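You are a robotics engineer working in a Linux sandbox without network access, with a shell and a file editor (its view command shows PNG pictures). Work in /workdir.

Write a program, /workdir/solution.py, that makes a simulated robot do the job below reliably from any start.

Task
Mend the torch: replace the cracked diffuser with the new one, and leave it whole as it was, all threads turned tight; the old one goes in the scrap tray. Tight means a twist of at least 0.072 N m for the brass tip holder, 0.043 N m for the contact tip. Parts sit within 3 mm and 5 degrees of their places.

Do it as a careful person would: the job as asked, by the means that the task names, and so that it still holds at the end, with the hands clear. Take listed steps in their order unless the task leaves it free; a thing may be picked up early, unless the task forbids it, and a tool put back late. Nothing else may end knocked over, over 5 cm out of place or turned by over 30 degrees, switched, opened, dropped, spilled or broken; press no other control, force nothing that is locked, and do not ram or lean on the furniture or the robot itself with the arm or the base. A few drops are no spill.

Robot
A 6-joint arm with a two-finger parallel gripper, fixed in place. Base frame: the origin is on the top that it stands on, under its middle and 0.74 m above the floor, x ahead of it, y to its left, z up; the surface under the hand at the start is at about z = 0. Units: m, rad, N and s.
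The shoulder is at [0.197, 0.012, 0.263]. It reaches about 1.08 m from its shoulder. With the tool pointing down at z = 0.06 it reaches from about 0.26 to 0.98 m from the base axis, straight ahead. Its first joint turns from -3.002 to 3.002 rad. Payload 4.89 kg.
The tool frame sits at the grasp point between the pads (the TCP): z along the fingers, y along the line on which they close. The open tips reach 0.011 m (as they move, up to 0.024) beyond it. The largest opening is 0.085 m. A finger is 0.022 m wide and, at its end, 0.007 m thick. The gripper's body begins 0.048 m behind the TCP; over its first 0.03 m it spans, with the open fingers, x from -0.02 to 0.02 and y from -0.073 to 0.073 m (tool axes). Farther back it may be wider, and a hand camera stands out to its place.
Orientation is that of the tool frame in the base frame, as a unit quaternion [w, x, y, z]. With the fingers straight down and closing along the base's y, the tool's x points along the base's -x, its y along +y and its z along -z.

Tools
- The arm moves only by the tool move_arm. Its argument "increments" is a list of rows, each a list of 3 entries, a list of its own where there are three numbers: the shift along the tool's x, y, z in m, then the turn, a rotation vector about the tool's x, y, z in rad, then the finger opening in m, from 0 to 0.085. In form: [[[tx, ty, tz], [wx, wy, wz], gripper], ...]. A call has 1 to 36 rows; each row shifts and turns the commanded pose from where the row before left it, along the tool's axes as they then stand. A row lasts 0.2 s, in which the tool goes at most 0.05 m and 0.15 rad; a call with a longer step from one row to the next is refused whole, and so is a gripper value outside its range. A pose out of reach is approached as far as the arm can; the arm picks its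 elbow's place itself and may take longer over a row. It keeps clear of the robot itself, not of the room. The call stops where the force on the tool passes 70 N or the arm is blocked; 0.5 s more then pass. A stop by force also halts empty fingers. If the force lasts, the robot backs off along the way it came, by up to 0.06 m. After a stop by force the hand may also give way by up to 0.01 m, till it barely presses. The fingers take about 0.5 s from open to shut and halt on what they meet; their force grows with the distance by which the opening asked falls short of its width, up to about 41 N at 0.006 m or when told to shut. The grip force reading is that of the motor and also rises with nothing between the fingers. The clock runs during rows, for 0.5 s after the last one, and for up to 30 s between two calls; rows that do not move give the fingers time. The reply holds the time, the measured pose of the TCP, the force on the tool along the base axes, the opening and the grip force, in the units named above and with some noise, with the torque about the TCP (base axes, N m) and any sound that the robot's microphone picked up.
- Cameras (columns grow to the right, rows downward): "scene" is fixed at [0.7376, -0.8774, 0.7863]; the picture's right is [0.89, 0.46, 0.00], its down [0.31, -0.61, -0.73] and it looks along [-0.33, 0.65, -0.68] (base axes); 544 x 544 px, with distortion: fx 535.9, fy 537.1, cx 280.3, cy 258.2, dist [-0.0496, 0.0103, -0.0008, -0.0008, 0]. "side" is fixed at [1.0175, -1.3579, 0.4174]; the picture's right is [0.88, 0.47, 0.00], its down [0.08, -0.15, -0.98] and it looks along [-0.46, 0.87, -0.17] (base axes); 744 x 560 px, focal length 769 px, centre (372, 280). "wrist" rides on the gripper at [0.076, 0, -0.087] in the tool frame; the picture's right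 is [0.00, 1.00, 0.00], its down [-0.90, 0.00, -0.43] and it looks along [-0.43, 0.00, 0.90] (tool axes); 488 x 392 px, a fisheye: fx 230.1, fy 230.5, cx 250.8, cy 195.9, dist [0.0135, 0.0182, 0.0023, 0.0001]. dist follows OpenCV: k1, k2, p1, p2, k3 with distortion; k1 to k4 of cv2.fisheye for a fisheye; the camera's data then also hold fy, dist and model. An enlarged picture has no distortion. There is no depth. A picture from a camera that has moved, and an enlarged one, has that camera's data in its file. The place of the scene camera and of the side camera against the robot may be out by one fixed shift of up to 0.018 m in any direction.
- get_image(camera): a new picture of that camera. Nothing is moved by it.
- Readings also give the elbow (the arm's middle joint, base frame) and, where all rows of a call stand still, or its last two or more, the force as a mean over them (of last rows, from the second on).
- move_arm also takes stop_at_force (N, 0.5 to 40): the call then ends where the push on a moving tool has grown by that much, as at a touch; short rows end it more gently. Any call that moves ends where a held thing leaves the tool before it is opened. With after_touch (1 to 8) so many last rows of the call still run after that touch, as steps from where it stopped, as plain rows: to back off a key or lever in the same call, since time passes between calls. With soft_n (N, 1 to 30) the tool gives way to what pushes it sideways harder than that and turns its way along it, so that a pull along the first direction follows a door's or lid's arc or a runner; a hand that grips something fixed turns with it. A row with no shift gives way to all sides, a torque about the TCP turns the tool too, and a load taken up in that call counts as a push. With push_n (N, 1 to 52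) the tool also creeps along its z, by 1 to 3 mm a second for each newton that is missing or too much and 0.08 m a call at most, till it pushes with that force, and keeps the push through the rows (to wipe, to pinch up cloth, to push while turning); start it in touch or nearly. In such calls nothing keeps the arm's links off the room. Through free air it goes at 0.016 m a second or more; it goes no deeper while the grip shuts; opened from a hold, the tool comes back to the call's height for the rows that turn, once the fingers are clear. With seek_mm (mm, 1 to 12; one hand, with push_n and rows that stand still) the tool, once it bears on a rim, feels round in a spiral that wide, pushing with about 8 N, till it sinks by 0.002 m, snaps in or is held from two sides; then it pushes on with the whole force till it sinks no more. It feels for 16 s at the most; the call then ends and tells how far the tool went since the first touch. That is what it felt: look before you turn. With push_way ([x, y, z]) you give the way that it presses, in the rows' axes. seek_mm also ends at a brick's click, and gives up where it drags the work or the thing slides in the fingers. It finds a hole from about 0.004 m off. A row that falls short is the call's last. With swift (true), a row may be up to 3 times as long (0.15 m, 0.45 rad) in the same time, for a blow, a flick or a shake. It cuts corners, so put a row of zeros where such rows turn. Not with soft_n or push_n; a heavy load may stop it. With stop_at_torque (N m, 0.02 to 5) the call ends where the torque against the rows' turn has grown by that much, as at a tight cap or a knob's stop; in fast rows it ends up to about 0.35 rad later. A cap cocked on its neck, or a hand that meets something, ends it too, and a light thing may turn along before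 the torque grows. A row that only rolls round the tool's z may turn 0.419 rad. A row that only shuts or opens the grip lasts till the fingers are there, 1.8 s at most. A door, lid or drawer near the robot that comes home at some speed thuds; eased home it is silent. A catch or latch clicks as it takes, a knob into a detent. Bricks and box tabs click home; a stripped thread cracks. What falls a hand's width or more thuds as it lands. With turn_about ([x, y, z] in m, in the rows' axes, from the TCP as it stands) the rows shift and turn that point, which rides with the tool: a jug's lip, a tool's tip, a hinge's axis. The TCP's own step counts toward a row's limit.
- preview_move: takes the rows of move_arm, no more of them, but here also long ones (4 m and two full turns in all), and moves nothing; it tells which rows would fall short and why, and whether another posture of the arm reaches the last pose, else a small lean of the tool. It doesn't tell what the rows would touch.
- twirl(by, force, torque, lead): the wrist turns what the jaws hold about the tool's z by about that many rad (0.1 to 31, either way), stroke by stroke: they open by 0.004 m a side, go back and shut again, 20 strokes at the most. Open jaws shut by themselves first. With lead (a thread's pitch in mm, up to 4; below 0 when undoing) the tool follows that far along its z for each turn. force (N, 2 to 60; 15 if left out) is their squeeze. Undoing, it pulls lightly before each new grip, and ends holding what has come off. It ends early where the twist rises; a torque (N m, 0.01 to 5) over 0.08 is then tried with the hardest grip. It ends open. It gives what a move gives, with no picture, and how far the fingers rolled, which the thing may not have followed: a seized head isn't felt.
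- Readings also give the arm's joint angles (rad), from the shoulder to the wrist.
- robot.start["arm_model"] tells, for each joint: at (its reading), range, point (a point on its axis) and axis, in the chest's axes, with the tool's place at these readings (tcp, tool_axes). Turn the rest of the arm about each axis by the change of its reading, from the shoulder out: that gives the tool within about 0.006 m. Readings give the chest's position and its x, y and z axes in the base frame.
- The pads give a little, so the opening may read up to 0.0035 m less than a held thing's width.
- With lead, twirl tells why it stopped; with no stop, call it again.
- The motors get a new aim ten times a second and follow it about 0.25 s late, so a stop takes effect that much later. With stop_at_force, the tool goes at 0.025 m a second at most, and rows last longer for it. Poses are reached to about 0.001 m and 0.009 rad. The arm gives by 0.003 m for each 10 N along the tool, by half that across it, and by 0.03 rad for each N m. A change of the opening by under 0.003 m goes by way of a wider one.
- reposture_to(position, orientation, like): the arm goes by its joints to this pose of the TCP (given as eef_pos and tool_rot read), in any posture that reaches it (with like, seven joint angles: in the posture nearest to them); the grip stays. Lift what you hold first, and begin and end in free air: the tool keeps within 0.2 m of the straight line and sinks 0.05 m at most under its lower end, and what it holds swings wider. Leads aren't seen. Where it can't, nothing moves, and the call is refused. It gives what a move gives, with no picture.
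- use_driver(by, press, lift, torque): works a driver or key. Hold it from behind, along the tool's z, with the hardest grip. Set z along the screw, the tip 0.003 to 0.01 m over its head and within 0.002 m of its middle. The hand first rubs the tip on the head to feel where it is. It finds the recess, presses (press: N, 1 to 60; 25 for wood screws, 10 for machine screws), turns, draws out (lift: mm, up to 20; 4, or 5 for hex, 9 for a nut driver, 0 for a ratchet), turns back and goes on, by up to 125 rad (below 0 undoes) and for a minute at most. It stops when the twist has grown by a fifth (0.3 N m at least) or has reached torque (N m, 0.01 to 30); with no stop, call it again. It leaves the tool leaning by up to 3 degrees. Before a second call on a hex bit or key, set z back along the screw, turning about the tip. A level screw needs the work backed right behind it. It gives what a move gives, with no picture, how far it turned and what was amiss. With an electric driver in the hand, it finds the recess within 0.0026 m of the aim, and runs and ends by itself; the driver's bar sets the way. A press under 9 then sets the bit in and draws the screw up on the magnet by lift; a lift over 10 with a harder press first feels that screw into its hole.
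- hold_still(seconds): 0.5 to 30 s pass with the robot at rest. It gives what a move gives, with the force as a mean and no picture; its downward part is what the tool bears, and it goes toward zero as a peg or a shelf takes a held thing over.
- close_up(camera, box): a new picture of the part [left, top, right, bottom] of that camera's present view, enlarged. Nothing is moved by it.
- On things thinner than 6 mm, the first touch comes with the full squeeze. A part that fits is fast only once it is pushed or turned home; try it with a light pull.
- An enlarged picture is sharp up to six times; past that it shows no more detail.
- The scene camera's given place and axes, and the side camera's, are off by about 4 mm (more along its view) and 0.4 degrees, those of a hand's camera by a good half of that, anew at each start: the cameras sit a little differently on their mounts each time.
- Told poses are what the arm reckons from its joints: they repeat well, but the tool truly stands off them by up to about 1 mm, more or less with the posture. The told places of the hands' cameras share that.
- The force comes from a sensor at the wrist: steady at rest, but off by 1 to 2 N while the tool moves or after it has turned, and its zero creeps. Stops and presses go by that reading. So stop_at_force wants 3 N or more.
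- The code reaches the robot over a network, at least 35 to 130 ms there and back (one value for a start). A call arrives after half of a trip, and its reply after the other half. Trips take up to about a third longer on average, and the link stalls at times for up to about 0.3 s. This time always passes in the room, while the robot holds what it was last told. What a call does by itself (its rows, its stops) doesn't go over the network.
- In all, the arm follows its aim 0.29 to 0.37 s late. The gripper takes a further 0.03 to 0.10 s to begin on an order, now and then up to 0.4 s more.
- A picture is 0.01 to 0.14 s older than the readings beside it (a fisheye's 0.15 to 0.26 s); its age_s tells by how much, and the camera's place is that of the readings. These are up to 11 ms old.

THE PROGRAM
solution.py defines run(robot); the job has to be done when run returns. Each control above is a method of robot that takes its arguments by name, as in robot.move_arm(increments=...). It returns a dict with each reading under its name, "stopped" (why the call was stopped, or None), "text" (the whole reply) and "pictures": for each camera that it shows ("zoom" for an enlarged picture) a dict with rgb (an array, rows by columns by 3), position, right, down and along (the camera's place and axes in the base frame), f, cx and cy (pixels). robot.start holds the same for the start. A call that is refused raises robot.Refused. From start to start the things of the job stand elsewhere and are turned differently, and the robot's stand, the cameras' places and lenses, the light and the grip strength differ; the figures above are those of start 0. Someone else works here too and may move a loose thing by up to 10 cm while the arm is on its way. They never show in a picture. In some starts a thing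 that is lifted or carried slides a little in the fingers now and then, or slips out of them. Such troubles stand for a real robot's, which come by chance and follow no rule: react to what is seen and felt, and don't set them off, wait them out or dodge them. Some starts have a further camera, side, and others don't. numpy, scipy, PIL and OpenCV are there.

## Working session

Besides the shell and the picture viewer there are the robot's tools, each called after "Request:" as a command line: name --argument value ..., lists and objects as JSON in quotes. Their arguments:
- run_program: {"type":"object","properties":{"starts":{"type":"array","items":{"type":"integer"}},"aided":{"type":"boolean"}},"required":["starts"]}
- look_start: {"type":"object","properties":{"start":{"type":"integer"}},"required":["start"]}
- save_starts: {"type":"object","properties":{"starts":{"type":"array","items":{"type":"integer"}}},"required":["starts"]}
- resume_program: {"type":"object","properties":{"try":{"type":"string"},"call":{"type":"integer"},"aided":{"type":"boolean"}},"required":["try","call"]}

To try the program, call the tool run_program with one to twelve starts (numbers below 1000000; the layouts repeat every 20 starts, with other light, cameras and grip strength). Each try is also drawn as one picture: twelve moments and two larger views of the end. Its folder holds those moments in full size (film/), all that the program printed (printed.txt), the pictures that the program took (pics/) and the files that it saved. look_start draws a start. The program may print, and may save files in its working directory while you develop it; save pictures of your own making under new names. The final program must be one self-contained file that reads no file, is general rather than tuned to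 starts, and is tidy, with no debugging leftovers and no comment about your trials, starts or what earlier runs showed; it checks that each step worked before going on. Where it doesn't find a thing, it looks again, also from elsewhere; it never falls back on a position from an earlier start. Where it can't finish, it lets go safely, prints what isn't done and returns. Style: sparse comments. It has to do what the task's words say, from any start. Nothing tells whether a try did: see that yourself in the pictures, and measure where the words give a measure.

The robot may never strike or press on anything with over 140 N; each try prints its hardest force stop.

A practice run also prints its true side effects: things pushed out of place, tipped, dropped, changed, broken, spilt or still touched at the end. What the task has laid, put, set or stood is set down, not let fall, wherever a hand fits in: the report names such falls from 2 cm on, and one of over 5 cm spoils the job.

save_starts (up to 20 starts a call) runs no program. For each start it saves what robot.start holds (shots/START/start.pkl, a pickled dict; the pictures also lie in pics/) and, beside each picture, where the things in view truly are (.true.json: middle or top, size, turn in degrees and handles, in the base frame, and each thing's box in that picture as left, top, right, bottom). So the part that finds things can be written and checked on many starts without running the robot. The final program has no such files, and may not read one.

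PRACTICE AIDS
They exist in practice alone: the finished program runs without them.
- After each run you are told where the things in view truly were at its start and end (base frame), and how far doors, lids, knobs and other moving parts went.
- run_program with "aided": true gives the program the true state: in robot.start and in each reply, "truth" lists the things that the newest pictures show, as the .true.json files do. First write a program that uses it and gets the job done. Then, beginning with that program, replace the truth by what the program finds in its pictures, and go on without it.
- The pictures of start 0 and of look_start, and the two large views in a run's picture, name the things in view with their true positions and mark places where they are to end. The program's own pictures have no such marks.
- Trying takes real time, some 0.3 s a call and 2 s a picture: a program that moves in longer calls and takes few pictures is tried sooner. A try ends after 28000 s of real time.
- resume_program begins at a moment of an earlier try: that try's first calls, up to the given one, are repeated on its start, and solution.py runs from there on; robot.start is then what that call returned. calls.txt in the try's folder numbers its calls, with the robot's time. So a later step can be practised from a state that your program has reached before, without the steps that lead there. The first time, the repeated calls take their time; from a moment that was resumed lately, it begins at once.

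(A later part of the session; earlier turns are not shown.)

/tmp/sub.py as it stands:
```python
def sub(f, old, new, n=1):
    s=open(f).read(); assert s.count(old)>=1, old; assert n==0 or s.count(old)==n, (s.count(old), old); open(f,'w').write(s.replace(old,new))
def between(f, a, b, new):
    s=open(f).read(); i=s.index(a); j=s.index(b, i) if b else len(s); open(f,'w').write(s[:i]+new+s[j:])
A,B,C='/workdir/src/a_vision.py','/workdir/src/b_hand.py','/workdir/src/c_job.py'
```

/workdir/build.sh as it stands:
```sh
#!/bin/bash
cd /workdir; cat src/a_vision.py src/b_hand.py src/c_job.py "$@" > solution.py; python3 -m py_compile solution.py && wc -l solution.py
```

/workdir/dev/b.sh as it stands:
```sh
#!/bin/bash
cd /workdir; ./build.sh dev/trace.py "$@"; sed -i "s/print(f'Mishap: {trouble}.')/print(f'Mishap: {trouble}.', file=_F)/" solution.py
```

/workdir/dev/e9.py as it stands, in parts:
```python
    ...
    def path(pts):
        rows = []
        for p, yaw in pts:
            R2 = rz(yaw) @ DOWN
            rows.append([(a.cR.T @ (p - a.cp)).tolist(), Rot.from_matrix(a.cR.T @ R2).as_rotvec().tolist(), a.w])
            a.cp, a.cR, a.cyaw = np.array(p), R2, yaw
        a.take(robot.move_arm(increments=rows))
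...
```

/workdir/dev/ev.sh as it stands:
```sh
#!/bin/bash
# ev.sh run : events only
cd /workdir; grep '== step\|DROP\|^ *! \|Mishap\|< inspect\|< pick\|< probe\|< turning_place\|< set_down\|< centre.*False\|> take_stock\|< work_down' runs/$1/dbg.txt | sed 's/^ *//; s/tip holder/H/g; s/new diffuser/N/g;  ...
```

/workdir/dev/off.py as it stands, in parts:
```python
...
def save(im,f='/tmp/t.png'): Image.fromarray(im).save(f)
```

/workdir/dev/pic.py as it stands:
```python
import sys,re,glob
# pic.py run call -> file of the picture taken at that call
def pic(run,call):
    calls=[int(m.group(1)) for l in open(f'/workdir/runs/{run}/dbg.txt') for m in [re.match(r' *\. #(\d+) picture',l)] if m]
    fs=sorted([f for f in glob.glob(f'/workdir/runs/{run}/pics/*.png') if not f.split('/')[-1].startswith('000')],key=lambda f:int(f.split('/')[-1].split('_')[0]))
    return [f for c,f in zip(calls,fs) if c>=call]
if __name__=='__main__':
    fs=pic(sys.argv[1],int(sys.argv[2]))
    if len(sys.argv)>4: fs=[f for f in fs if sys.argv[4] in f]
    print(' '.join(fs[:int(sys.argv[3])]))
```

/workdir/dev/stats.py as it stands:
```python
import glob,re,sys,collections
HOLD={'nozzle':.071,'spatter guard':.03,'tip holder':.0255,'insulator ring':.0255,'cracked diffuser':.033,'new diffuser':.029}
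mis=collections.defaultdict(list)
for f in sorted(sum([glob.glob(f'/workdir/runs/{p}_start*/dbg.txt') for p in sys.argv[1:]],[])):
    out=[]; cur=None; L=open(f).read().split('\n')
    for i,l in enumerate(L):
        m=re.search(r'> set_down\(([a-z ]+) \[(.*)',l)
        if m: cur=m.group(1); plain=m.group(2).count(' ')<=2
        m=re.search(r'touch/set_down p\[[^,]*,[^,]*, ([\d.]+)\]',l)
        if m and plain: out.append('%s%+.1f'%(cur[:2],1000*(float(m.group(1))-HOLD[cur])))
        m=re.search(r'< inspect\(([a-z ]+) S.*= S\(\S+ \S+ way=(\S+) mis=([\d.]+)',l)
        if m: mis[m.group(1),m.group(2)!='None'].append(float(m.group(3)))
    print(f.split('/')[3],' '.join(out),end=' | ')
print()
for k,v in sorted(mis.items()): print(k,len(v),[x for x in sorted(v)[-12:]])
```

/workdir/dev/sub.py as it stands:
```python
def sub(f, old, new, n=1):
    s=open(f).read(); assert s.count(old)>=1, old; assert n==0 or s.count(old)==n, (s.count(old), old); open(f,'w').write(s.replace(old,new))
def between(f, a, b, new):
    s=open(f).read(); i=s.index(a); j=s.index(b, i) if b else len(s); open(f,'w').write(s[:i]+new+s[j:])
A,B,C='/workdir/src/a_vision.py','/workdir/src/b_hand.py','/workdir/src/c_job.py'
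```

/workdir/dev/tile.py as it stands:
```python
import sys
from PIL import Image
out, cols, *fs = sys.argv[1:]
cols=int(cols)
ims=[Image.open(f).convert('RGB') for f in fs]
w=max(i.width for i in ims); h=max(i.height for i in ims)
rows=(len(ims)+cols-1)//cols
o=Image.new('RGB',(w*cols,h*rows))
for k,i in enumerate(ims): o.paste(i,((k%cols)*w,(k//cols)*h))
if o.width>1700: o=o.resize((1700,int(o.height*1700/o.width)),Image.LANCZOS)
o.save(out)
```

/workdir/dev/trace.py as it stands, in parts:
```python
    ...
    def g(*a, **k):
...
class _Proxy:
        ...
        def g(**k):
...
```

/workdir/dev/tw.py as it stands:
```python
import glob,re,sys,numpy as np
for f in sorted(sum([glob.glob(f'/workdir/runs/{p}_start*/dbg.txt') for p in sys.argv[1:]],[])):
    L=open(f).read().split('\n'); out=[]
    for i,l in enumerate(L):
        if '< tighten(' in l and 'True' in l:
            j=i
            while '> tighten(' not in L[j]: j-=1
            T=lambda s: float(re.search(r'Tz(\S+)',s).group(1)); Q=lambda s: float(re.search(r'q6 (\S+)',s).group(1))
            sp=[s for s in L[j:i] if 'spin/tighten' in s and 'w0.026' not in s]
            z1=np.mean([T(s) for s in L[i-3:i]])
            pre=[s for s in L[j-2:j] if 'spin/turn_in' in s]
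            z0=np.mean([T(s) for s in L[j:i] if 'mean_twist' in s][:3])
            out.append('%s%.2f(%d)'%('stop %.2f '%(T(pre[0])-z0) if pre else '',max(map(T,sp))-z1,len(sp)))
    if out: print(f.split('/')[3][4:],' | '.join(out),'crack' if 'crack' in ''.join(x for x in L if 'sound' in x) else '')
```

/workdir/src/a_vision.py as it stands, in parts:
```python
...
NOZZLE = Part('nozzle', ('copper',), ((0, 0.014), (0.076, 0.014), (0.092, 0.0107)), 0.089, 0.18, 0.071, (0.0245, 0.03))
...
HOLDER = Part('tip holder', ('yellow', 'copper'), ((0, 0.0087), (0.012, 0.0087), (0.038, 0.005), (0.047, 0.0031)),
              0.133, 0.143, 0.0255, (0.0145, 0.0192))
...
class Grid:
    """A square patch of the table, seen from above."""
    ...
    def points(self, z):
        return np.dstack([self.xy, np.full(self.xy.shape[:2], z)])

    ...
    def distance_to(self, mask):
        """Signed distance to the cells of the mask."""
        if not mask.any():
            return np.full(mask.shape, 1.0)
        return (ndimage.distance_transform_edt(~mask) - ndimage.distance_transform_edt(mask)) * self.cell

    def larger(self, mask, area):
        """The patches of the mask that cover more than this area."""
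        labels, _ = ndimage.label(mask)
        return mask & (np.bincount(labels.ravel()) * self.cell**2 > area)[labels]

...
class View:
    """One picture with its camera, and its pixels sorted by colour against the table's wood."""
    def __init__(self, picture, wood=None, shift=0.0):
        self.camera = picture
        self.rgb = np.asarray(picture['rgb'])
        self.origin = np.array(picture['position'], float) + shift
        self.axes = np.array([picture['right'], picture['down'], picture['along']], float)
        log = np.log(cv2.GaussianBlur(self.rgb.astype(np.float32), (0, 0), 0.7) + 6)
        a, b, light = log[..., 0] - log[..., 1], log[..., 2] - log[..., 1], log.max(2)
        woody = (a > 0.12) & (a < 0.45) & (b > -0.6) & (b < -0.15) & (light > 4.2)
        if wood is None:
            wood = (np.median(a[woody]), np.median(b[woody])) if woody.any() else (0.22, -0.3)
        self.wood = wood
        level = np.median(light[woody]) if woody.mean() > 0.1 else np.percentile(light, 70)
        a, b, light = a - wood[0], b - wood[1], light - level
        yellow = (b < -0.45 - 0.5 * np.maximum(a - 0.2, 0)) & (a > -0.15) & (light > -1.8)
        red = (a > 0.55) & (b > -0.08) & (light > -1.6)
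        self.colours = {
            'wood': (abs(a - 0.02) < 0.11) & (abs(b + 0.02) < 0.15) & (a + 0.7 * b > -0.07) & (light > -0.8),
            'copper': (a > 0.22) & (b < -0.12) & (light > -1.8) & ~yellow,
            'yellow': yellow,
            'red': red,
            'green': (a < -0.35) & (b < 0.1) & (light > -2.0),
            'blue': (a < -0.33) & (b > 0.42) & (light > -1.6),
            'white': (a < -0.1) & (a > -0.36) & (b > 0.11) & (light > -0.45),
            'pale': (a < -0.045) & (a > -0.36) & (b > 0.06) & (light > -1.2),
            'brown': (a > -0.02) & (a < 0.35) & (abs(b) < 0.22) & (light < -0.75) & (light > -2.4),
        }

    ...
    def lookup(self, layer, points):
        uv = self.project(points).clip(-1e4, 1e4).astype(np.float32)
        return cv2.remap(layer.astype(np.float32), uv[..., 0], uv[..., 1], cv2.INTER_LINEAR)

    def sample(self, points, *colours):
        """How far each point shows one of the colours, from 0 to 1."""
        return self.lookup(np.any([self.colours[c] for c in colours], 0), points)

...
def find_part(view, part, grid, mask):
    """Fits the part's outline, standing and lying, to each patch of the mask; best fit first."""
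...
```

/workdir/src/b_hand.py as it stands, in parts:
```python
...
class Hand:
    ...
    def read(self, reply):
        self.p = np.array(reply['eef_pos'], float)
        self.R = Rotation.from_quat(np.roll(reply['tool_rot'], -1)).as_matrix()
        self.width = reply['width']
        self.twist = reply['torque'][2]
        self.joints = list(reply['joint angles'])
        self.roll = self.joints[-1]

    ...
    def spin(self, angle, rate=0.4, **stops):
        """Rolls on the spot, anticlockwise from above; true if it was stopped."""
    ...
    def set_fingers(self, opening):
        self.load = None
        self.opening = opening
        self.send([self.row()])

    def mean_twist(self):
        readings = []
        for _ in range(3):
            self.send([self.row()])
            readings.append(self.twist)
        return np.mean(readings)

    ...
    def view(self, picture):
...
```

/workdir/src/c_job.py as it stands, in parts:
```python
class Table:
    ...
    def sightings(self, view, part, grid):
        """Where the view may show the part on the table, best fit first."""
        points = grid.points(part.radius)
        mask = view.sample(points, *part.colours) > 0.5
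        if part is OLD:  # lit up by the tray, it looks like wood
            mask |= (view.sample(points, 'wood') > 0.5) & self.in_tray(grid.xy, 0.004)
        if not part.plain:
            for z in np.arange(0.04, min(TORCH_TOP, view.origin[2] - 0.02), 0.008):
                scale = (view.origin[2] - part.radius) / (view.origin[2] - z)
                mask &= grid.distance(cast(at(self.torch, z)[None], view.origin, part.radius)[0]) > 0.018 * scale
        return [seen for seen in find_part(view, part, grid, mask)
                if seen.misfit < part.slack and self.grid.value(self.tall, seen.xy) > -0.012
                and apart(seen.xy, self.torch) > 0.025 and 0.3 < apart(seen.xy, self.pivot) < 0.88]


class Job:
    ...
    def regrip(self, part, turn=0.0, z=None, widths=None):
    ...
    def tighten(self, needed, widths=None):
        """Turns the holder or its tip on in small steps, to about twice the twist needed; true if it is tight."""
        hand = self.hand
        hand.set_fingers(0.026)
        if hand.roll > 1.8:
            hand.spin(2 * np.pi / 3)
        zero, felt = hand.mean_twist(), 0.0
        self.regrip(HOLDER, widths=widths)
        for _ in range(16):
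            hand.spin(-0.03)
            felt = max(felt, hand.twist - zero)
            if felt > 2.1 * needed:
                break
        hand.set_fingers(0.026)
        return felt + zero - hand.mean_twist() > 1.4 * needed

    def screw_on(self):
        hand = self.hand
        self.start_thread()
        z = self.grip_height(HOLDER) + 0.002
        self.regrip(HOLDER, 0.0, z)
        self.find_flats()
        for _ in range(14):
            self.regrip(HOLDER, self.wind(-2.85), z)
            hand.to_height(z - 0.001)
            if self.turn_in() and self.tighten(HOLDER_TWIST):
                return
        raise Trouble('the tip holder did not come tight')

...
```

```bash
cd /workdir; for d in runs/047_start*; do echo -n "$(basename $d | cut -c10-): $(grep Mishap $d/dbg.txt | sed 's/Mishap: the //' | tr '\n' ' ')| "; done; echo; python3 dev/tw.py 047 | tr '\n' ';'; echo; python3 dev/stats.py 047 | head -1 | grep -o '[a-z][a-z][+-]\([2-9]\|[1-9][0-9]\)\.[0-9]' | tr '\n' ' '; echo; dev/ev.sh 047_start73 110 | grep 'O '; sed -n '/> scrap/,/== step/p' runs/047_start73/dbg.txt | cut -c1-140 | sed 's/^ *//'; dev/ev.sh 047_start74 110 | grep -v '== step\|probe'
```

```text
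73: | 74: | 75: | 76: tip holder slipped out. | 77: | 78: | 79: | 80: | 81: | 82: | 83: | 88: | 
start73 stop -0.08 0.17(4) | 0.13(16) ;start74 stop -0.05 0.14(6) | 0.12(3) ;start75 stop -0.07 0.19(5) | 0.11(3) ;start76 stop -0.11 0.16(3) | 0.11(1) ;start77 stop -0.12 0.16(3) | 0.14(16) ;start78 stop -0.09 0.21(6) | 0.11(3) ;start79 stop -0.08 0.16(5) | 0.10(3) ;start80 stop -0.12 0.16(3) | 0.11(4) ;start81 stop -0.11 0.15(5) | 0.11(5) ;start82 stop -0.07 0.18(5) | 0.09(1) ;start83 stop -0.09 0.17(5) | 0.08(1) ;start88 stop -0.08 0.18(3) | 0.11(9) ;
ti+3.3 no+18.7 no+18.4 
< set_down(O [0.5786, -0.3224] 0.0330) = True
< inspect(O S(0.5776 -0.3234 None 0.00)) = S(0.5551 -0.3072 None 0.15)
> scrap(cracked diffuser)
> locate_tray()
. #140 t210 travel/locate_tray p[0.4491, -0.2863, 0.2302] q6 0.12 w0.0188 F[-0.4, -0.5, -0.8] Tz-0.050 
. #141 t212 travel/locate_tray p[0.5796, -0.3239, 0.2306] q6 0.52 w0.0188 F[-0.4, 0.6, 0.1] Tz-0.030 
. #142 t213 realign/travel p[0.5794, -0.324, 0.2306] q6 0.52 w0.0188 F[-0.7, 0.2, 0.1] Tz-0.040 
. #143 picture
< find_tray([]) = [[0.5786, -0.3224],2.6180,1.9277]
> set_down(cracked diffuser [0.5786, -0.3224] 0.0330)
. #144 t214 travel/hover p[0.5784, -0.3221, 0.2303] q6 0.52 w0.0188 F[-0.7, -0.2, -0.2] Tz-0.030 
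. #145 t216 travel/hover p[0.5785, -0.3222, 0.073] q6 0.52 w0.0188 F[-0.3, -0.1, 0.2] Tz-0.030 
. #146 t218 touch/set_down p[0.5786, -0.3222, 0.0332] q6 0.52 w0.0188 F[0.3, 0.3, 0.7] Tz0.000 ['stopped in row 2: the force on the tool
. #147 t219 set_fingers/set_down p[0.5786, -0.3222, 0.0332] q6 0.52 w0.0314 F[0.2, 0.6, -0.2] Tz-0.010 
. #148 t220 set_down/scrap p[0.5785, -0.3225, 0.0732] q6 0.52 w0.0314 F[-0.2, -0.5, -1.0] Tz-0.030 
< set_down(cracked diffuser [0.5786, -0.3224] 0.0330) = True
== step 6 after call 148
> take_stock([,])
< set_down(Z [0.467, -0.4957] 0.0710) = True
< set_down(G [0.323, -0.2977] 0.0300) = True
< set_down(H [0.338, -0.4417] 0.0255) = True
< set_down(R [0.284, -0.3727] 0.0255) = True
< set_down(O [0.629, -0.4597] 0.0330) = True
< inspect(N S(0.5639 -0.3617 2.09 1.38)) = S(0.5632 -0.3634 None 0.19)
< pick(N [0.5632, -0.3634, 0.029] 0.5873) = True
< centre(N) = False
< set_down(N [0.239, -0.3007] 0.0290) = True
< inspect(N S(0.2390 -0.3007 None 0.00)) = S(0.2392 -0.3003 None 0.25)
< pick(N [0.2392, -0.3003, 0.029] -0.7752) = True
< work_down(N 0.1343 arr) = -0.0004
< inspect(R S(0.2840 -0.3727 None 0.00)) = None
> take_stock([,])
< inspect(R S(0.1910 -0.3597 None 1.07)) = S(0.1902 -0.3560 None 0.21)
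< pick(R [0.1902, -0.356, 0.0255] -2.3609) = True
< centre(R) = False
< set_down(R [0.284, -0.3757] 0.0255) = True
< inspect(R S(0.2840 -0.3757 None 0.00)) = S(0.2836 -0.3756 None 0.22)
< pick(R [0.2836, -0.3756, 0.0255] -1.3448) = True
< work_down(R 0.1508 arr) = -0.0005
< inspect(H S(0.3380 -0.4417 None 0.00)) = S(0.3382 -0.4423 None 0.30)
< pick(H [0.3382, -0.4423, 0.0255] -1.2682) = True
< inspect(G S(0.3243 -0.3018 None 1.12)) = S(0.3233 -0.2980 None 0.38)
< pick(G [0.3233, -0.298, 0.03] -1.0602) = True
< work_down(G 0.1633 arr) = -0.0005
< inspect(Z S(0.4671 -0.4964 None 1.67)) = None
> take_stock([,])
< inspect(Z S(0.4696 -0.4924 None 1.85)) = None
< inspect(Z S(0.4720 -0.4929 None 1.62)) = S(0.4651 -0.4952 None 2.38)
< pick(Z [0.4651, -0.4952, 0.071] -0.9658) = True
< work_down(Z 0.1703 arr) = -0.0002
< inspect(O S(0.6290 -0.4597 None 0.00)) = S(0.6303 -0.4592 None 0.22)
```

```bash
cd /workdir; python3 - <<'E'
import glob,re,numpy as np
res={'0.0720':[], '0.0430':[]}
for f in sorted(glob.glob('runs/04[0-9]_start*/dbg.txt')+glob.glob('runs/03[234]_start*/dbg.txt')):
    L=open(f).read().split('\n')
    for i,l in enumerate(L):
        if '< tighten(' in l and 'True' in l:
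            j=i
            while '> tighten(' not in L[j]: j-=1
            T=lambda s: float(re.search(r'Tz(\S+)',s).group(1))
            sp=np.array([T(s) for s in L[j:i] if 'spin/tighten' in s and 'w0.02' not in s])
            z=[T(s) for s in L[j:i] if 'mean_twist' in s]
            zs=np.linspace(np.mean(z[:3]),np.mean(z[3:]),len(sp)+1)[1:]
            res[l.split('(')[1][:6]].append(round(float(np.max(sp-zs)),3))
for k,v in res.items(): print(k,len(v),sorted(v)[:10],max(v))
E
sed -n '/== step 11/,/> pick/p' runs/047_start74/dbg.txt | grep 'picture\|inspect\|find_part(nozzle' | cut -c1-150; c=$(grep '== step 11' runs/047_start74/dbg.txt | awk '{print $NF}'); python3 dev/tile.py /tmp/t.png 3 $(python3 dev/pic.py 047_start74 $c 6 zoom); python3 -c "
from PIL import Image; im=Image.open('/tmp/t.png'); im.thumbnail((1100,1100)); im.save('/tmp/t.png')"
```

```text
0.0720 52 [0.13, 0.133, 0.133, 0.137, 0.14, 0.143, 0.147, 0.15, 0.15, 0.15] 0.207
0.0430 51 [0.083, 0.085, 0.087, 0.087, 0.09, 0.09, 0.09, 0.09, 0.093, 0.093] 0.133
    > inspect(nozzle S(0.4671 -0.4964 way=None mis=1.67))
     . #446 t586 set_fingers/inspect p[0.4489, -0.3572, 0.1893] q6 0.06 w0.0585 F[-0.3, 0.3, -0.4] Tz-0.010 
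     . #451 picture
     < find_part(nozzle  arr) = [S(0.4634 -0.4917 way=None mis=4.15)]
     . #452 t592 set_fingers/inspect p[0.467, -0.4969, 0.1369] q6 -0.13 w0.0585 F[0.2, 0.2, 0.3] Tz-0.010 
     . #455 picture
     < find_part(nozzle  arr) = [S(0.4727 -0.4926 way=None mis=4.66)]
    < inspect(nozzle S(0.4671 -0.4964 way=None mis=1.67)) = None
    . #460 picture
    . #463 picture
     < find_part(nozzle  arr) = [S(0.4696 -0.4924 way=None mis=1.85)]
     < find_part(nozzle  arr) = [S(0.4670 -0.4959 way=None mis=2.05)]
    > inspect(nozzle S(0.4696 -0.4924 way=None mis=1.85))
     . #464 t607 set_fingers/inspect p[0.4488, -0.3578, 0.3797] q6 -1.57 w0.0585 F[-0.4, -0.6, 0.9] Tz-0.090 
     . #469 picture
     < find_part(nozzle  arr) = [S(0.4628 -0.4915 way=None mis=4.42)]
     . #470 t614 set_fingers/inspect p[0.4695, -0.4924, 0.1372] q6 -0.26 w0.0585 F[0.1, 0.0, 0.1] Tz-0.020 
     . #473 picture
     < find_part(nozzle  arr) = [S(0.4719 -0.4926 way=None mis=4.19)]
    < inspect(nozzle S(0.4696 -0.4924 way=None mis=1.85)) = None
    . #477 picture
    . #480 picture
     < find_part(nozzle  arr) = [S(0.4720 -0.4929 way=None mis=1.62)]
     < find_part(nozzle  arr) = [S(0.4757 -0.4942 way=None mis=5.14)]
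    > inspect(nozzle S(0.4720 -0.4929 way=None mis=1.62))
     . #481 t627 set_fingers/inspect p[0.6489, -0.3569, 0.3801] q6 -1.57 w0.0585 F[-0.6, -0.4, 1.3] Tz-0.110 
     . #486 picture
     < find_part(nozzle  arr) = [S(0.4637 -0.4915 way=None mis=4.12)]
     . #487 t635 set_fingers/inspect p[0.4722, -0.4929, 0.1372] q6 -0.26 w0.0585 F[0.0, 0.2, 0.4] Tz-0.020 
     . #489 picture
     < find_part(nozzle  arr) = [S(0.4635 -0.4927 way=None mis=3.81)]
     . #490 t637 set_fingers/inspect p[0.4638, -0.4913, 0.1372] q6 -0.13 w0.0585 F[0.3, 0.0, 0.2] Tz-0.030 
     . #493 picture
     < find_part(nozzle  arr) = [S(0.4724 -0.4921 way=None mis=4.57)]
     . #494 t641 set_fingers/inspect p[0.4639, -0.4913, 0.1371] q6 1.44 w0.0585 F[0.8, 0.8, -0.6] Tz0.040 
     . #497 picture
     < find_part(nozzle  arr) = [S(0.4645 -0.4940 way=None mis=3.03)]
     . #498 t644 set_fingers/inspect p[0.4725, -0.4923, 0.1369] q6 -0.12 w0.0585 F[-0.1, 0.1, 0.2] Tz-0.050 
     . #501 picture
     < find_part(nozzle  arr) = [S(0.4726 -0.4925 way=None mis=4.61)]
     . #502 t648 set_fingers/inspect p[0.4643, -0.4941, 0.1369] q6 1.44 w0.0585 F[0.7, 0.8, -0.3] Tz0.050 
     . #505 picture
     < find_part(nozzle  arr) = [S(0.4651 -0.4952 way=None mis=2.38)]
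    < inspect(nozzle S(0.4720 -0.4929 way=None mis=1.62)) = S(0.4651 -0.4952 way=None mis=2.38)
```

View /tmp/t.png

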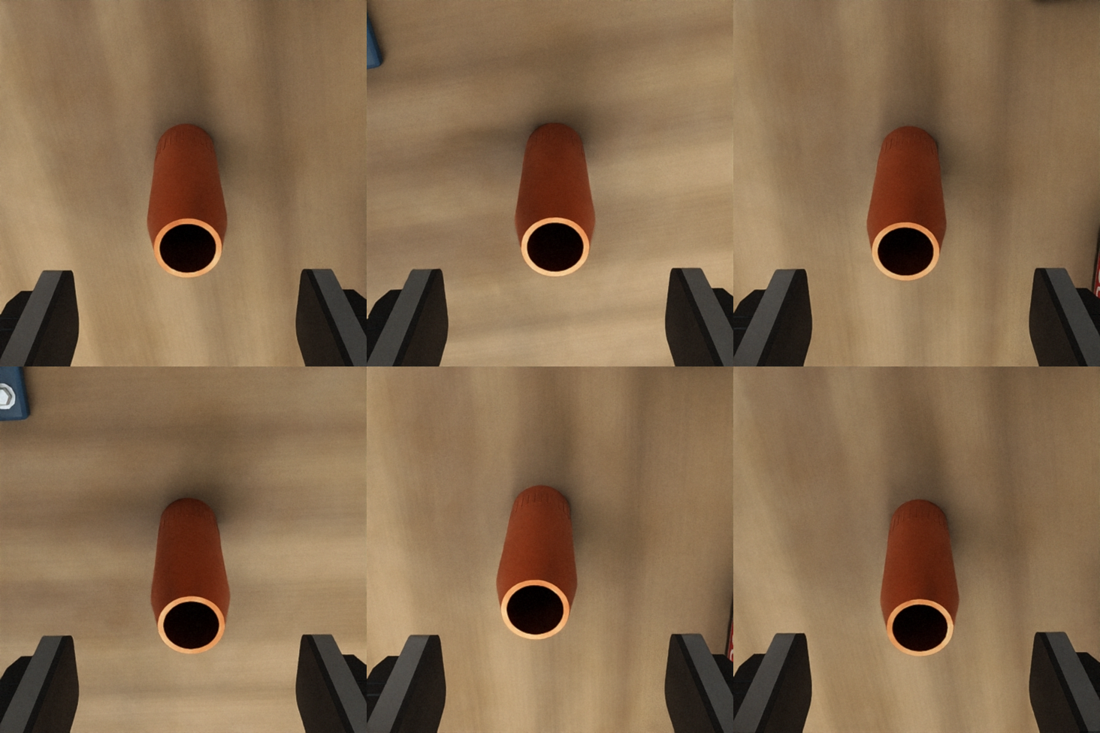

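```bash
cd /workdir; cat > dev/noz.py <<'E'
import sys,re,glob,json,numpy as np,cv2
from PIL import Image
sys.path.insert(0,'/workdir/dev')
exec(open('src/a_vision.py').read())
from pic import pic
import pickle,zlib,base64
def load(f):
    d=json.load(open(f[:-4]+'.json')); d['rgb']=np.array(Image.open(f).convert('RGB')); return d
def cases(pat,name='nozzle'):
    for f in sorted(sum([glob.glob(f'runs/{p}_start*/dbg.txt') for p in pat],[])):
        run=f.split('/')[1]; L=open(f).read().split('\n'); cur=None
        st=sorted(glob.glob(f'runs/{run}/state_*.txt'))
        if not st: continue
        wood=pickle.loads(zlib.decompress(base64.b64decode(open(st[0]).read())))['wood']
        for i,l in enumerate(L):
            m=re.search(r'> inspect\((.*?) S\((\S+) (\S+)',l)
            if m: cur=(m.group(1),np.array([float(m.group(2)),float(m.group(3))]))
            if '< inspect' in l: cur=None
            m=re.search(r'#(\d+) picture',l)
            if m and cur and cur[0]==name: yield run,int(m.group(1)),pic(run,int(m.group(1)))[0],cur[1],wood
if __name__=='__main__':
    ims=[]
    for run,c,f,xy,wood in cases(sys.argv[1:]):
        d=load(f); v=View(d,wood); g=Grid(xy,0.11,0.0005)
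        s=find_part(v,NOZZLE,g,v.sample(g.points(0.014),*NOZZLE.colours)>0.5)
        print(run[4:],c,'%.2f'%s[0].misfit if s else None,end=' | ')
        if s and s[0].misfit>1.3:
            im=d['rgb'].copy(); im[v.colours['copper']]=(0,255,255); im[v.colours['yellow']]=(255,255,0); ims.append(cv2.resize(im,(300,300)))
    ims=ims[::max(1,len(ims)//8)][:8]; ims+=[ims[0]*0]*(-len(ims)%4)
    Image.fromarray(np.vstack([np.hstack(ims[i:i+4]) for i in range(0,len(ims),4)])).save('/tmp/t.png')
E
python3 dev/noz.py 042 047
```

```text
start47 645 0.63 | start49 381 0.62 | start50 376 0.78 | start50 401 0.80 | start51 368 0.60 | start52 373 0.68 | start53 411 4.13 | start53 415 2.36 | start54 430 0.59 | start55 377 0.90 | start56 450 0.37 | start57 390 0.67 | start57 415 3.26 | start57 421 0.57 | start57 439 0.51 | start57 442 0.54 | start57 466 0.64 | start58 389 0.36 | start59 379 0.55 | start59 404 0.51 | start73 409 1.10 | start74 451 4.12 | start74 455 4.71 | start74 469 4.45 | start74 473 4.21 | start74 486 4.11 | start74 489 3.85 | start74 493 4.65 | start74 497 0.95 | start74 501 4.72 | start74 505 2.22 | start75 397 4.14 | start75 400 4.06 | start75 404 0.34 | start76 420 0.56 | start77 401 1.41 | start78 397 2.44 | start79 398 2.35 | start80 182 4.65 | start80 186 4.74 | start80 201 4.95 | start80 205 0.34 | start80 471 1.03 | start81 415 2.94 | start82 401 1.46 | start83 383 4.45 | start83 387 2.91 | start88 409 1.17 | 
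```

View /tmp/t.png

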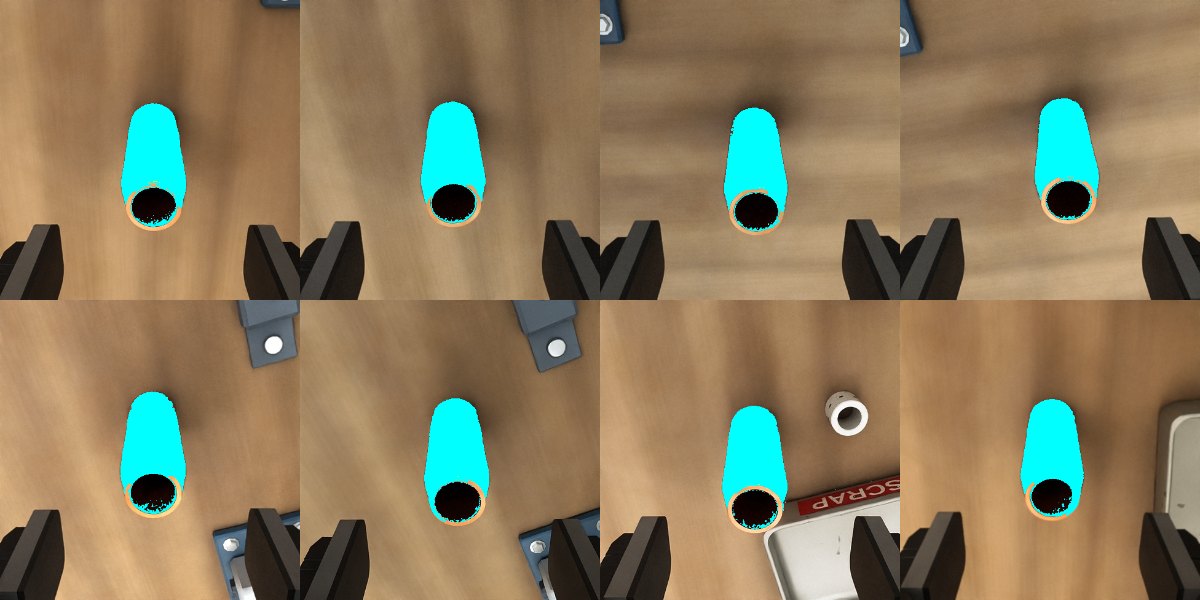

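```bash
cd /workdir; python3 - <<'E'
exec(open('dev/sub.py').read())
sub(A,"""            'yellow': yellow,
""","""            'bore': (a > 0.12) & (light < -1.5),
            'yellow': yellow,
""")
sub(C,"""        if not part.plain:
            for z in""","""        if part is NOZZLE:  # its rim glints, but it lies round the dark bore
            mask |= grid.distance_to(grid.larger(view.sample(points, 'bore') > 0.5, 1.5e-4)) < 0.003
        if not part.plain:
            for z in""")
between(C,"        zero, felt = hand.mean_twist(), 0.0","    def screw_on(","""        zero, felt = hand.mean_twist(), []
        self.regrip(HOLDER, widths=widths)
        while len(felt) < 16 and hand.twist - zero < 2.1 * needed or not felt:
            hand.spin(-0.03)
            felt.append(hand.twist)
        hand.set_fingers(0.026)
        zeros = np.linspace(zero, hand.mean_twist(), len(felt) + 1)[1:]
        return np.max(felt - zeros) > 1.4 * needed

""")
sub(C,"""        while len(felt) < 16 and hand.twist - zero < 2.1 * needed or not felt:
            hand.spin(-0.03)
            felt.append(hand.twist)
""","""        for _ in range(16):
            hand.spin(-0.03)
            felt.append(hand.twist)
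            if hand.twist - zero > 2.1 * needed:
                break
""")
sub('dev/noz.py',"s=find_part(v,NOZZLE,g,v.sample(g.points(0.014),*NOZZLE.colours)>0.5)","P=g.points(0.014); m0=v.sample(P,'copper')>0.5; s0=find_part(v,NOZZLE,g,m0); s=find_part(v,NOZZLE,g,m0|(g.distance_to(g.larger(v.sample(P,'bore')>0.5,1.5e-4))<0.003))")
sub('dev/noz.py',"print(run[4:],c,'%.2f'%s[0].misfit if s else None,end=' | ')","print(run[9:],*['%.1f'%x[0].misfit+'L'*(x[0].way is not None) if x else None for x in (s0,s)],end=' | ')")
sub('dev/noz.py',"im[v.colours['yellow']]","im[v.colours['bore']]")
E
python3 dev/noz.py 042 047 045; cat dev/cand.py | head -30
```

```text
47 0.6 0.4 | 49 0.6 0.5 | 50 0.8 0.8 | 50 0.8 0.8 | 51 0.6 0.6 | 52 0.7 0.7 | 53 4.1 0.9 | 53 2.4 0.6 | 54 0.6 0.6 | 55 0.9 0.9 | 56 0.4 0.4 | 57 0.7 0.7 | 57 3.3L 3.3L | 57 0.6L 0.6L | 57 0.5L 0.5L | 57 0.5L 0.5L | 57 0.6 0.6 | 58 0.4 0.4 | 59 0.6 0.6 | 59 0.5 0.5 | 60 0.5L 0.5L | 60 None None | 60 None None | 60 0.5L 0.5L | 60 0.7 0.7 | 60 0.7 0.7 | 60 0.6 0.6 | 60 0.7 0.7 | 60 0.7 0.7 | 61 0.5 0.5 | 62 0.6L 0.6L | 62 0.7L 0.7L | 62 0.6 0.6 | 63 4.2L 4.2L | 63 0.7L 0.7L | 63 0.7L 0.7L | 63 0.8 0.7 | 63 0.6 0.6 | 63 0.7 0.7 | 64 0.4L 0.4L | 64 0.2L 0.2L | 64 0.4 0.4 | 64 1.9 0.6 | 64 0.9 0.6 | 65 0.6L 0.6L | 65 0.5L 0.5L | 65 3.9 0.4 | 65 1.5 0.5 | 65 4.4 0.4 | 65 3.6 0.4 | 65 0.7 0.7 | 65 0.6 0.6 | 65 0.6 0.6 | 65 0.6 0.6 | 65 0.7 0.7 | 65 0.6 0.6 | 65 0.7 0.7 | 66 5.3 1.3 | 66 4.3 1.4 | 66 1.2 1.2 | 66 1.2 1.2 | 66 4.9 1.6 | 66 4.9 1.3 | 66 3.6 1.4 | 66 5.3 1.4 | 66 2.4 1.3 | 67 0.7 0.7 | 68 0.3L 0.3L | 68 0.5L 0.5L | 68 1.0 0.7 | 68 0.4 0.4 | 68 0.4 0.4 | 68 0.4 0.4 | 68 0.5 0.5 | 68 0.4 0.4 | 68 11.3 11.3 | 68 14.2 14.2 | 68 0.6 0.6 | 68 0.4 0.4 | 69 0.9 0.5 | 70 1.2L 1.2L | 70 2.9L 2.9L | 70 1.2L 1.2L | 70 1.0 1.0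 | 70 5.1 1.4 | 70 2.6 1.3 | 70 1.7 1.1 | 70 1.1 1.1 | 70 1.2L 1.2L | 70 1.0 1.0 | 70 1.2 1.1 | 70 1.1 1.1 | 70 5.2 1.3 | 70 2.7 1.2 | 70 1.0 1.0 | 71 0.3L 0.3L | 71 0.4L 0.4L | 71 0.3L 0.3L | 71 0.3L 0.3L | 71 0.3 0.3 | 71 0.3 0.3 | 71 0.4 0.4 | 73 1.1 0.4 | 74 4.1 0.5 | 74 4.7 0.6 | 74 4.5 0.8 | 74 4.2 0.6 | 74 4.1 0.7 | 74 3.8 0.6 | 74 4.6 0.6 | 74 0.9 0.7 | 74 4.7 0.7 | 74 2.2 0.6 | 75 4.1 0.5 | 75 4.1 0.5 | 75 0.3 0.3 | 76 0.6 0.5 | 77 1.4 0.6 | 78 2.4 0.5 | 79 2.3 0.6 | 80 4.6 0.6 | 80 4.7 0.8 | 80 4.9 1.0 | 80 0.3 0.3 | 80 1.0 0.8 | 81 2.9 0.9 | 82 1.5 1.1 | 83 4.5 0.5 | 83 2.9 0.6 | 88 1.2 0.8 | exec(open('/workdir/dev/map.py').read())
import re
from multiprocessing import Pool
def one(run):
    job=mk(run,state(run,1)); t=job.table
    fs=sorted(glob.glob(f'/workdir/runs/{run}/pics/0*_wrist.png'))[1:3]
    views=[View(load(f)) for f in fs]
    s=int(run.split('start')[1])%20
    tr=json.load(open(glob.glob(f'/workdir/shots/{s}/pics/*scene.true.json')[0]))
    tr=tr['things'] if isinstance(tr,dict) and 'things' in tr else tr
    return run,[(np.round(s.xy,3).tolist(),s.way is None,round(float(s.misfit),1)) for s in job.candidates(NEW,views,t.torch)[:3]],[x['centre'][:2] for x in tr if x['name']=='diffuser']
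runs=[os.path.basename(p) for a in sys.argv[1:] for p in sorted(glob.glob(f'/workdir/runs/{a}_start*'))]
for r in Pool(2).map(one,runs): print(*r)
```

```bash
cd /workdir; python3 - <<'E'
import glob,re,collections
d=collections.defaultdict(list)
for f in sorted(glob.glob('runs/04[0-7]_start*/dbg.txt')):
    cur=None
    for l in open(f):
        m=re.search(r'> inspect\((.*?) S',l)
        if m: cur=m.group(1)
        if '< inspect' in l: cur=None
        m=re.search(r'< find_part\(.*= \[S\(\S+ \S+ way=(\S+) mis=([\d.]+)',l)
        if m and cur and cur!='nozzle': d[cur,m.group(1)!='None'].append((float(m.group(2)),f.split('/')[1][9:]))
for k,v in sorted(d.items()): print(k,len(v),' '.join('%.1f(%s)'%x for x in sorted(v)[-7:]))
E
dev/b.sh
```

```text
('cracked diffuser', False) 37 0.4(62) 0.4(50) 0.4(51) 0.4(55) 0.5(82) 0.6(67) 0.6(66)
('insulator ring', False) 59 0.3(63) 0.4(62) 0.4(82) 0.4(66) 0.4(66) 0.4(66) 2.1(72)
('insulator ring', True) 18 0.3(60) 0.3(64) 0.3(64) 0.3(64) 0.3(64) 0.3(64) 0.3(60)
('new diffuser', False) 69 3.4(64) 3.5(64) 3.5(64) 3.5(64) 3.7(67) 4.5(80) 4.7(67)
('new diffuser', True) 28 3.4(64) 3.4(67) 3.5(67) 4.3(67) 4.9(67) 4.9(67) 6.0(80)
('spatter guard', False) 57 0.7(66) 0.7(70) 0.7(66) 0.8(66) 0.8(66) 0.8(70) 0.9(66)
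('spatter guard', True) 23 0.7(70) 0.7(70) 0.8(66) 0.8(66) 0.8(70) 0.8(66) 1.1(63)
('tip holder', False) 57 1.7(52) 1.7(76) 1.7(57) 1.7(88) 5.8(66) 6.0(66) 6.0(66)
('tip holder', True) 38 1.0(66) 1.1(66) 1.1(67) 1.3(66) 1.3(66) 1.4(66) 2.3(60)
1408 solution.py
```

Request:
run_program --starts '[74]'

```text
start 74: the program ran to its end; ended at 592 s after 448 calls; force stops 0; side effects: none; picture: runs/048_start74/film.png
truly, at the start (base frame, m): diffuser middle [0.563, -0.363, 0.01], turned 168.0 degrees; spatter guard middle [0.449, -0.357, 0.146], turned -45.0 degrees; contact tip middle [0.449, -0.357, 0.164], turned -45.0 degrees; copper nozzle middle [0.449, -0.357, 0.135], turned -45.0 degrees; scrap top [0.629, -0.46, 0.004], turned -45.0 degrees
truly, at the end (base frame, m): diffuser middle [0.449, -0.357, 0.115], turned 89.0 degrees; contact tip middle [0.449, -0.357, 0.164], turned -140.0 degrees; copper nozzle middle [0.449, -0.358, 0.135], turned -126.0 degrees; cracked diffuser middle [0.629, -0.459, 0.014], turned 57.0 degrees; scrap top [0.629, -0.46, 0.004], turned -45.0 degrees; scrap tray middle [0.629, -0.46, 0.014], turned -45.0 degrees; leaflet middle [0.638, -0.21, 0.133], turned -50.0 degrees
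The torch is mended.
```

```bash
cd /workdir; dev/ev.sh 048_start74 100 | grep 'inspect(Z'; for r in 047_start80 045_start67; do sed -n '/> put_on(new diff/,/< work_down/p' runs/$r/dbg.txt | grep 'picture\|< inspect\|< pick\|set_down(.*=\|find_part(new' | cut -c1-125 | sed 's/^ *//; s/new diffuser/N/' | head -24; done
```

```text
< inspect(Z S(0.4667 -0.4957 None 0.00)) = S(0.4658 -0.4956 None 0.62)
. #156 picture
< find_part(N  arr) = [S(0.5135 -0.2522 way=1.57 mis=6.03),S(0.5135 -0.2522 way=1.57 mis=6.03),S(0.5118 -0.25
. #162 picture
< find_part(N  arr) = [S(0.5267 -0.2605 way=None mis=4.53)]
< inspect(N S(0.5679 -0.2627 way=3.22 mis=1.18)) = None
. #167 picture
. #170 picture
< find_part(N  arr) = [S(0.5330 -0.3484 way=None mis=1.66),S(0.5330 -0.3484 way=None mis=1.66),S(0.5330 -0.34
< find_part(N  arr) = [S(0.5368 -0.3485 way=None mis=1.56),S(0.5368 -0.3485 way=None mis=1.56),S(0.5368 -0.34
. #176 picture
< find_part(N  arr) = [S(0.5347 -0.3482 way=None mis=0.34)]
< inspect(N S(0.5368 -0.3485 way=None mis=1.56)) = S(0.5347 -0.3482 way=None mis=0.34)
. #182 picture
. #186 picture
< inspect(nozzle S(0.5008 -0.3846 way=None mis=1.39)) = None
. #192 picture
. #195 picture
< find_part(N  arr) = [S(0.5333 -0.3491 way=5.17 mis=1.33),S(0.6332 -0.0336 way=None mis=4.30),S(0.0433 -0.
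< find_part(N  arr) = [S(0.5373 -0.3482 way=None mis=1.48),S(0.3104 -0.4126 way=4.25 mis=2.63),S(0.3410 -0.
. #201 picture
. #205 picture
< inspect(nozzle S(0.5005 -0.3845 way=None mis=1.52)) = S(0.5017 -0.3882 way=None mis=0.36)
< pick(nozzle [0.5017, -0.3882, 0.071] -0.8206) = True
< set_down(nozzle [0.4629, -0.4575] 0.0710) = True
. #155 picture
< find_part(N  arr) = [S(0.4107 -0.2722 way=2.55 mis=4.86),S(0.4044 -0.2707 way=-0.19 mis=5.99),S(0.4044 -0.2
. #161 picture
< find_part(N  arr) = [S(0.4234 -0.2933 way=None mis=4.74)]
< inspect(N S(0.4070 -0.3271 way=None mis=1.43)) = None
. #166 picture
. #169 picture
< find_part(N  arr) = [S(0.4206 -0.5614 way=2.03 mis=1.11),S(0.4847 -0.5691 way=None mis=1.84),S(0.3647 -0.55
< find_part(N  arr) = [S(0.1574 -0.3660 way=-0.15 mis=1.10),S(0.3201 -0.3680 way=None mis=1.57),S(0.4061 -0.3
. #175 picture
< find_part(N  arr) = []
. #181 picture
< find_part(N  arr) = []
< inspect(N S(0.3201 -0.3680 way=None mis=1.57)) = None
. #188 picture
< find_part(N  arr) = [S(0.4149 -0.2668 way=2.38 mis=4.92),S(0.4148 -0.2665 way=5.45 mis=5.15),S(0.4148 -0.26
. #194 picture
< find_part(N  arr) = [S(0.4221 -0.2867 way=None mis=2.48),S(0.4221 -0.2867 way=None mis=2.48),S(0.4118 -0.27
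. #200 picture
< find_part(N  arr) = [S(0.4163 -0.2833 way=None mis=0.74),S(0.4352 -0.2575 way=1.06 mis=2.00),S(0.4270 -0.27
< inspect(N S(0.4061 -0.3159 way=None mis=1.70)) = S(0.4163 -0.2833 way=None mis=0.74)
< pick(N [0.4163, -0.2953, 0.031] 1.5708 -0.2618 0.0320) = False
. #220 picture
< find_part(N  arr) = [S(0.3886 -0.2545 way=4.27 mis=2.26),S(0.3889 -0.2548 way=1.2 mis=2.58),S(0.3889 -0.254
```

```bash
cd /workdir; r=045_start67; sed -n '/> put_on(new diff/,/< work_down/p' runs/$r/dbg.txt | grep '< inspect\|< pick\|set_down(.*=\|< candidates(new' | cut -c1-260 | sed 's/^ *//; s/new diffuser/N/; s/way=//g; s/mis=//g'; grep -m1 '< candidates(new' runs/$r/dbg.txt | cut -c1-300; python3 - <<'E'
import sys,glob,json,numpy as np,cv2
from PIL import Image
exec(open('dev/noz.py').read().split("if __name__")[0])
run='045_start67'
fs=sorted(glob.glob(f'runs/{run}/pics/0*_wrist.png'))[1:3]+[f for f in pic(run,166)[:2]]
ims=[]
for f in fs:
    v=View(load(f)); g=Grid((0.414,-0.34),0.12,0.0007); P=g.points(0.01)
    im=np.dstack([v.lookup(v.rgb[...,c],P) for c in range(3)]).astype(np.uint8); m=im.copy(); m[v.sample(P,'pale')>0.5]=(0,255,255)
    ims.append(np.vstack([im,m]))
Image.fromarray(np.hstack(ims)).save('/tmp/t.png')
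E
```

```text
< inspect(N S(0.4070 -0.3271 None 1.43)) = None
< candidates(N [,] [0.4144, -0.2509]) = [S(0.3201 -0.3680 None 1.57),S(0.4061 -0.3159 None 1.70),S(0.4847 -0.5691 None 1.84),S(0.3035 -0.3548 None 2.21),S(0.1574 -0.3660 -0.15 1.10),S(0.4206 -0.5614 2.
< inspect(N S(0.3201 -0.3680 None 1.57)) = None
< inspect(N S(0.4061 -0.3159 None 1.70)) = S(0.4163 -0.2833 None 0.74)
< pick(N [0.4163, -0.2953, 0.031] 1.5708 -0.2618 0.0320) = False
< inspect(N S(0.4163 -0.2833 None 0.74)) = None
< candidates(N [,] [0.4144, -0.2509]) = [S(0.4055 -0.3213 None 1.59),S(0.5220 -0.4436 None 1.91),S(0.5026 -0.4896 None 2.91),S(0.5625 -0.6625 None 1.36),S(0.3829 -0.6556 2.28 1.39),S(0.4817 -0.4564 5.5
< inspect(N S(0.4055 -0.3213 None 1.59)) = None
< inspect(N S(0.5220 -0.4436 None 1.91)) = None
< inspect(N S(0.5026 -0.4896 None 2.91)) = None
< inspect(N S(0.5625 -0.6625 None 1.36)) = None
< candidates(N [,] [0.6144, -0.2509]) = [S(0.5568 -0.4274 None 1.87),S(0.5670 -0.4925 None 2.06),S(0.2508 -0.3323 0.94 2.26),S(0.3856 -0.3565 None 2.39),S(0.5813 -0.5121 2.29 2.44),S(0.4610 -0.3255 2.6
< inspect(N S(0.5568 -0.4274 None 1.87)) = None
< inspect(N S(0.5670 -0.4925 None 2.06)) = None
< inspect(N S(0.2508 -0.3323 0.94 2.26)) = None
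< inspect(N S(0.3856 -0.3565 None 2.39)) = S(0.4142 -0.3919 None 0.22)
< pick(N [0.4057, -0.3834, 0.031] -0.7854 -0.2618 0.0320) = True
< set_down(N [0.3904, -0.4549] 0.0370 -0.5836 -0.2618) = True
< inspect(N S(0.3904 -0.4549 None 0.00)) = S(0.4010 -0.4615 None 0.23)
< pick(N [0.401, -0.4615, 0.029] -1.1705) = True
   < candidates(new diffuser [,] [0.4144, -0.2509]) = [S(0.4070 -0.3271 way=None mis=1.43),S(0.5078 -0.3846 way=None mis=1.64),S(0.4127 -0.3905 way=None mis=2.35),S(0.1989 -0.3707 way=2.45 mis=2.53),S(0.4735 -0.4000 way=None mis=0.97),S(0.2687 -0.3683 way=3.23 mis=1.45)]
```

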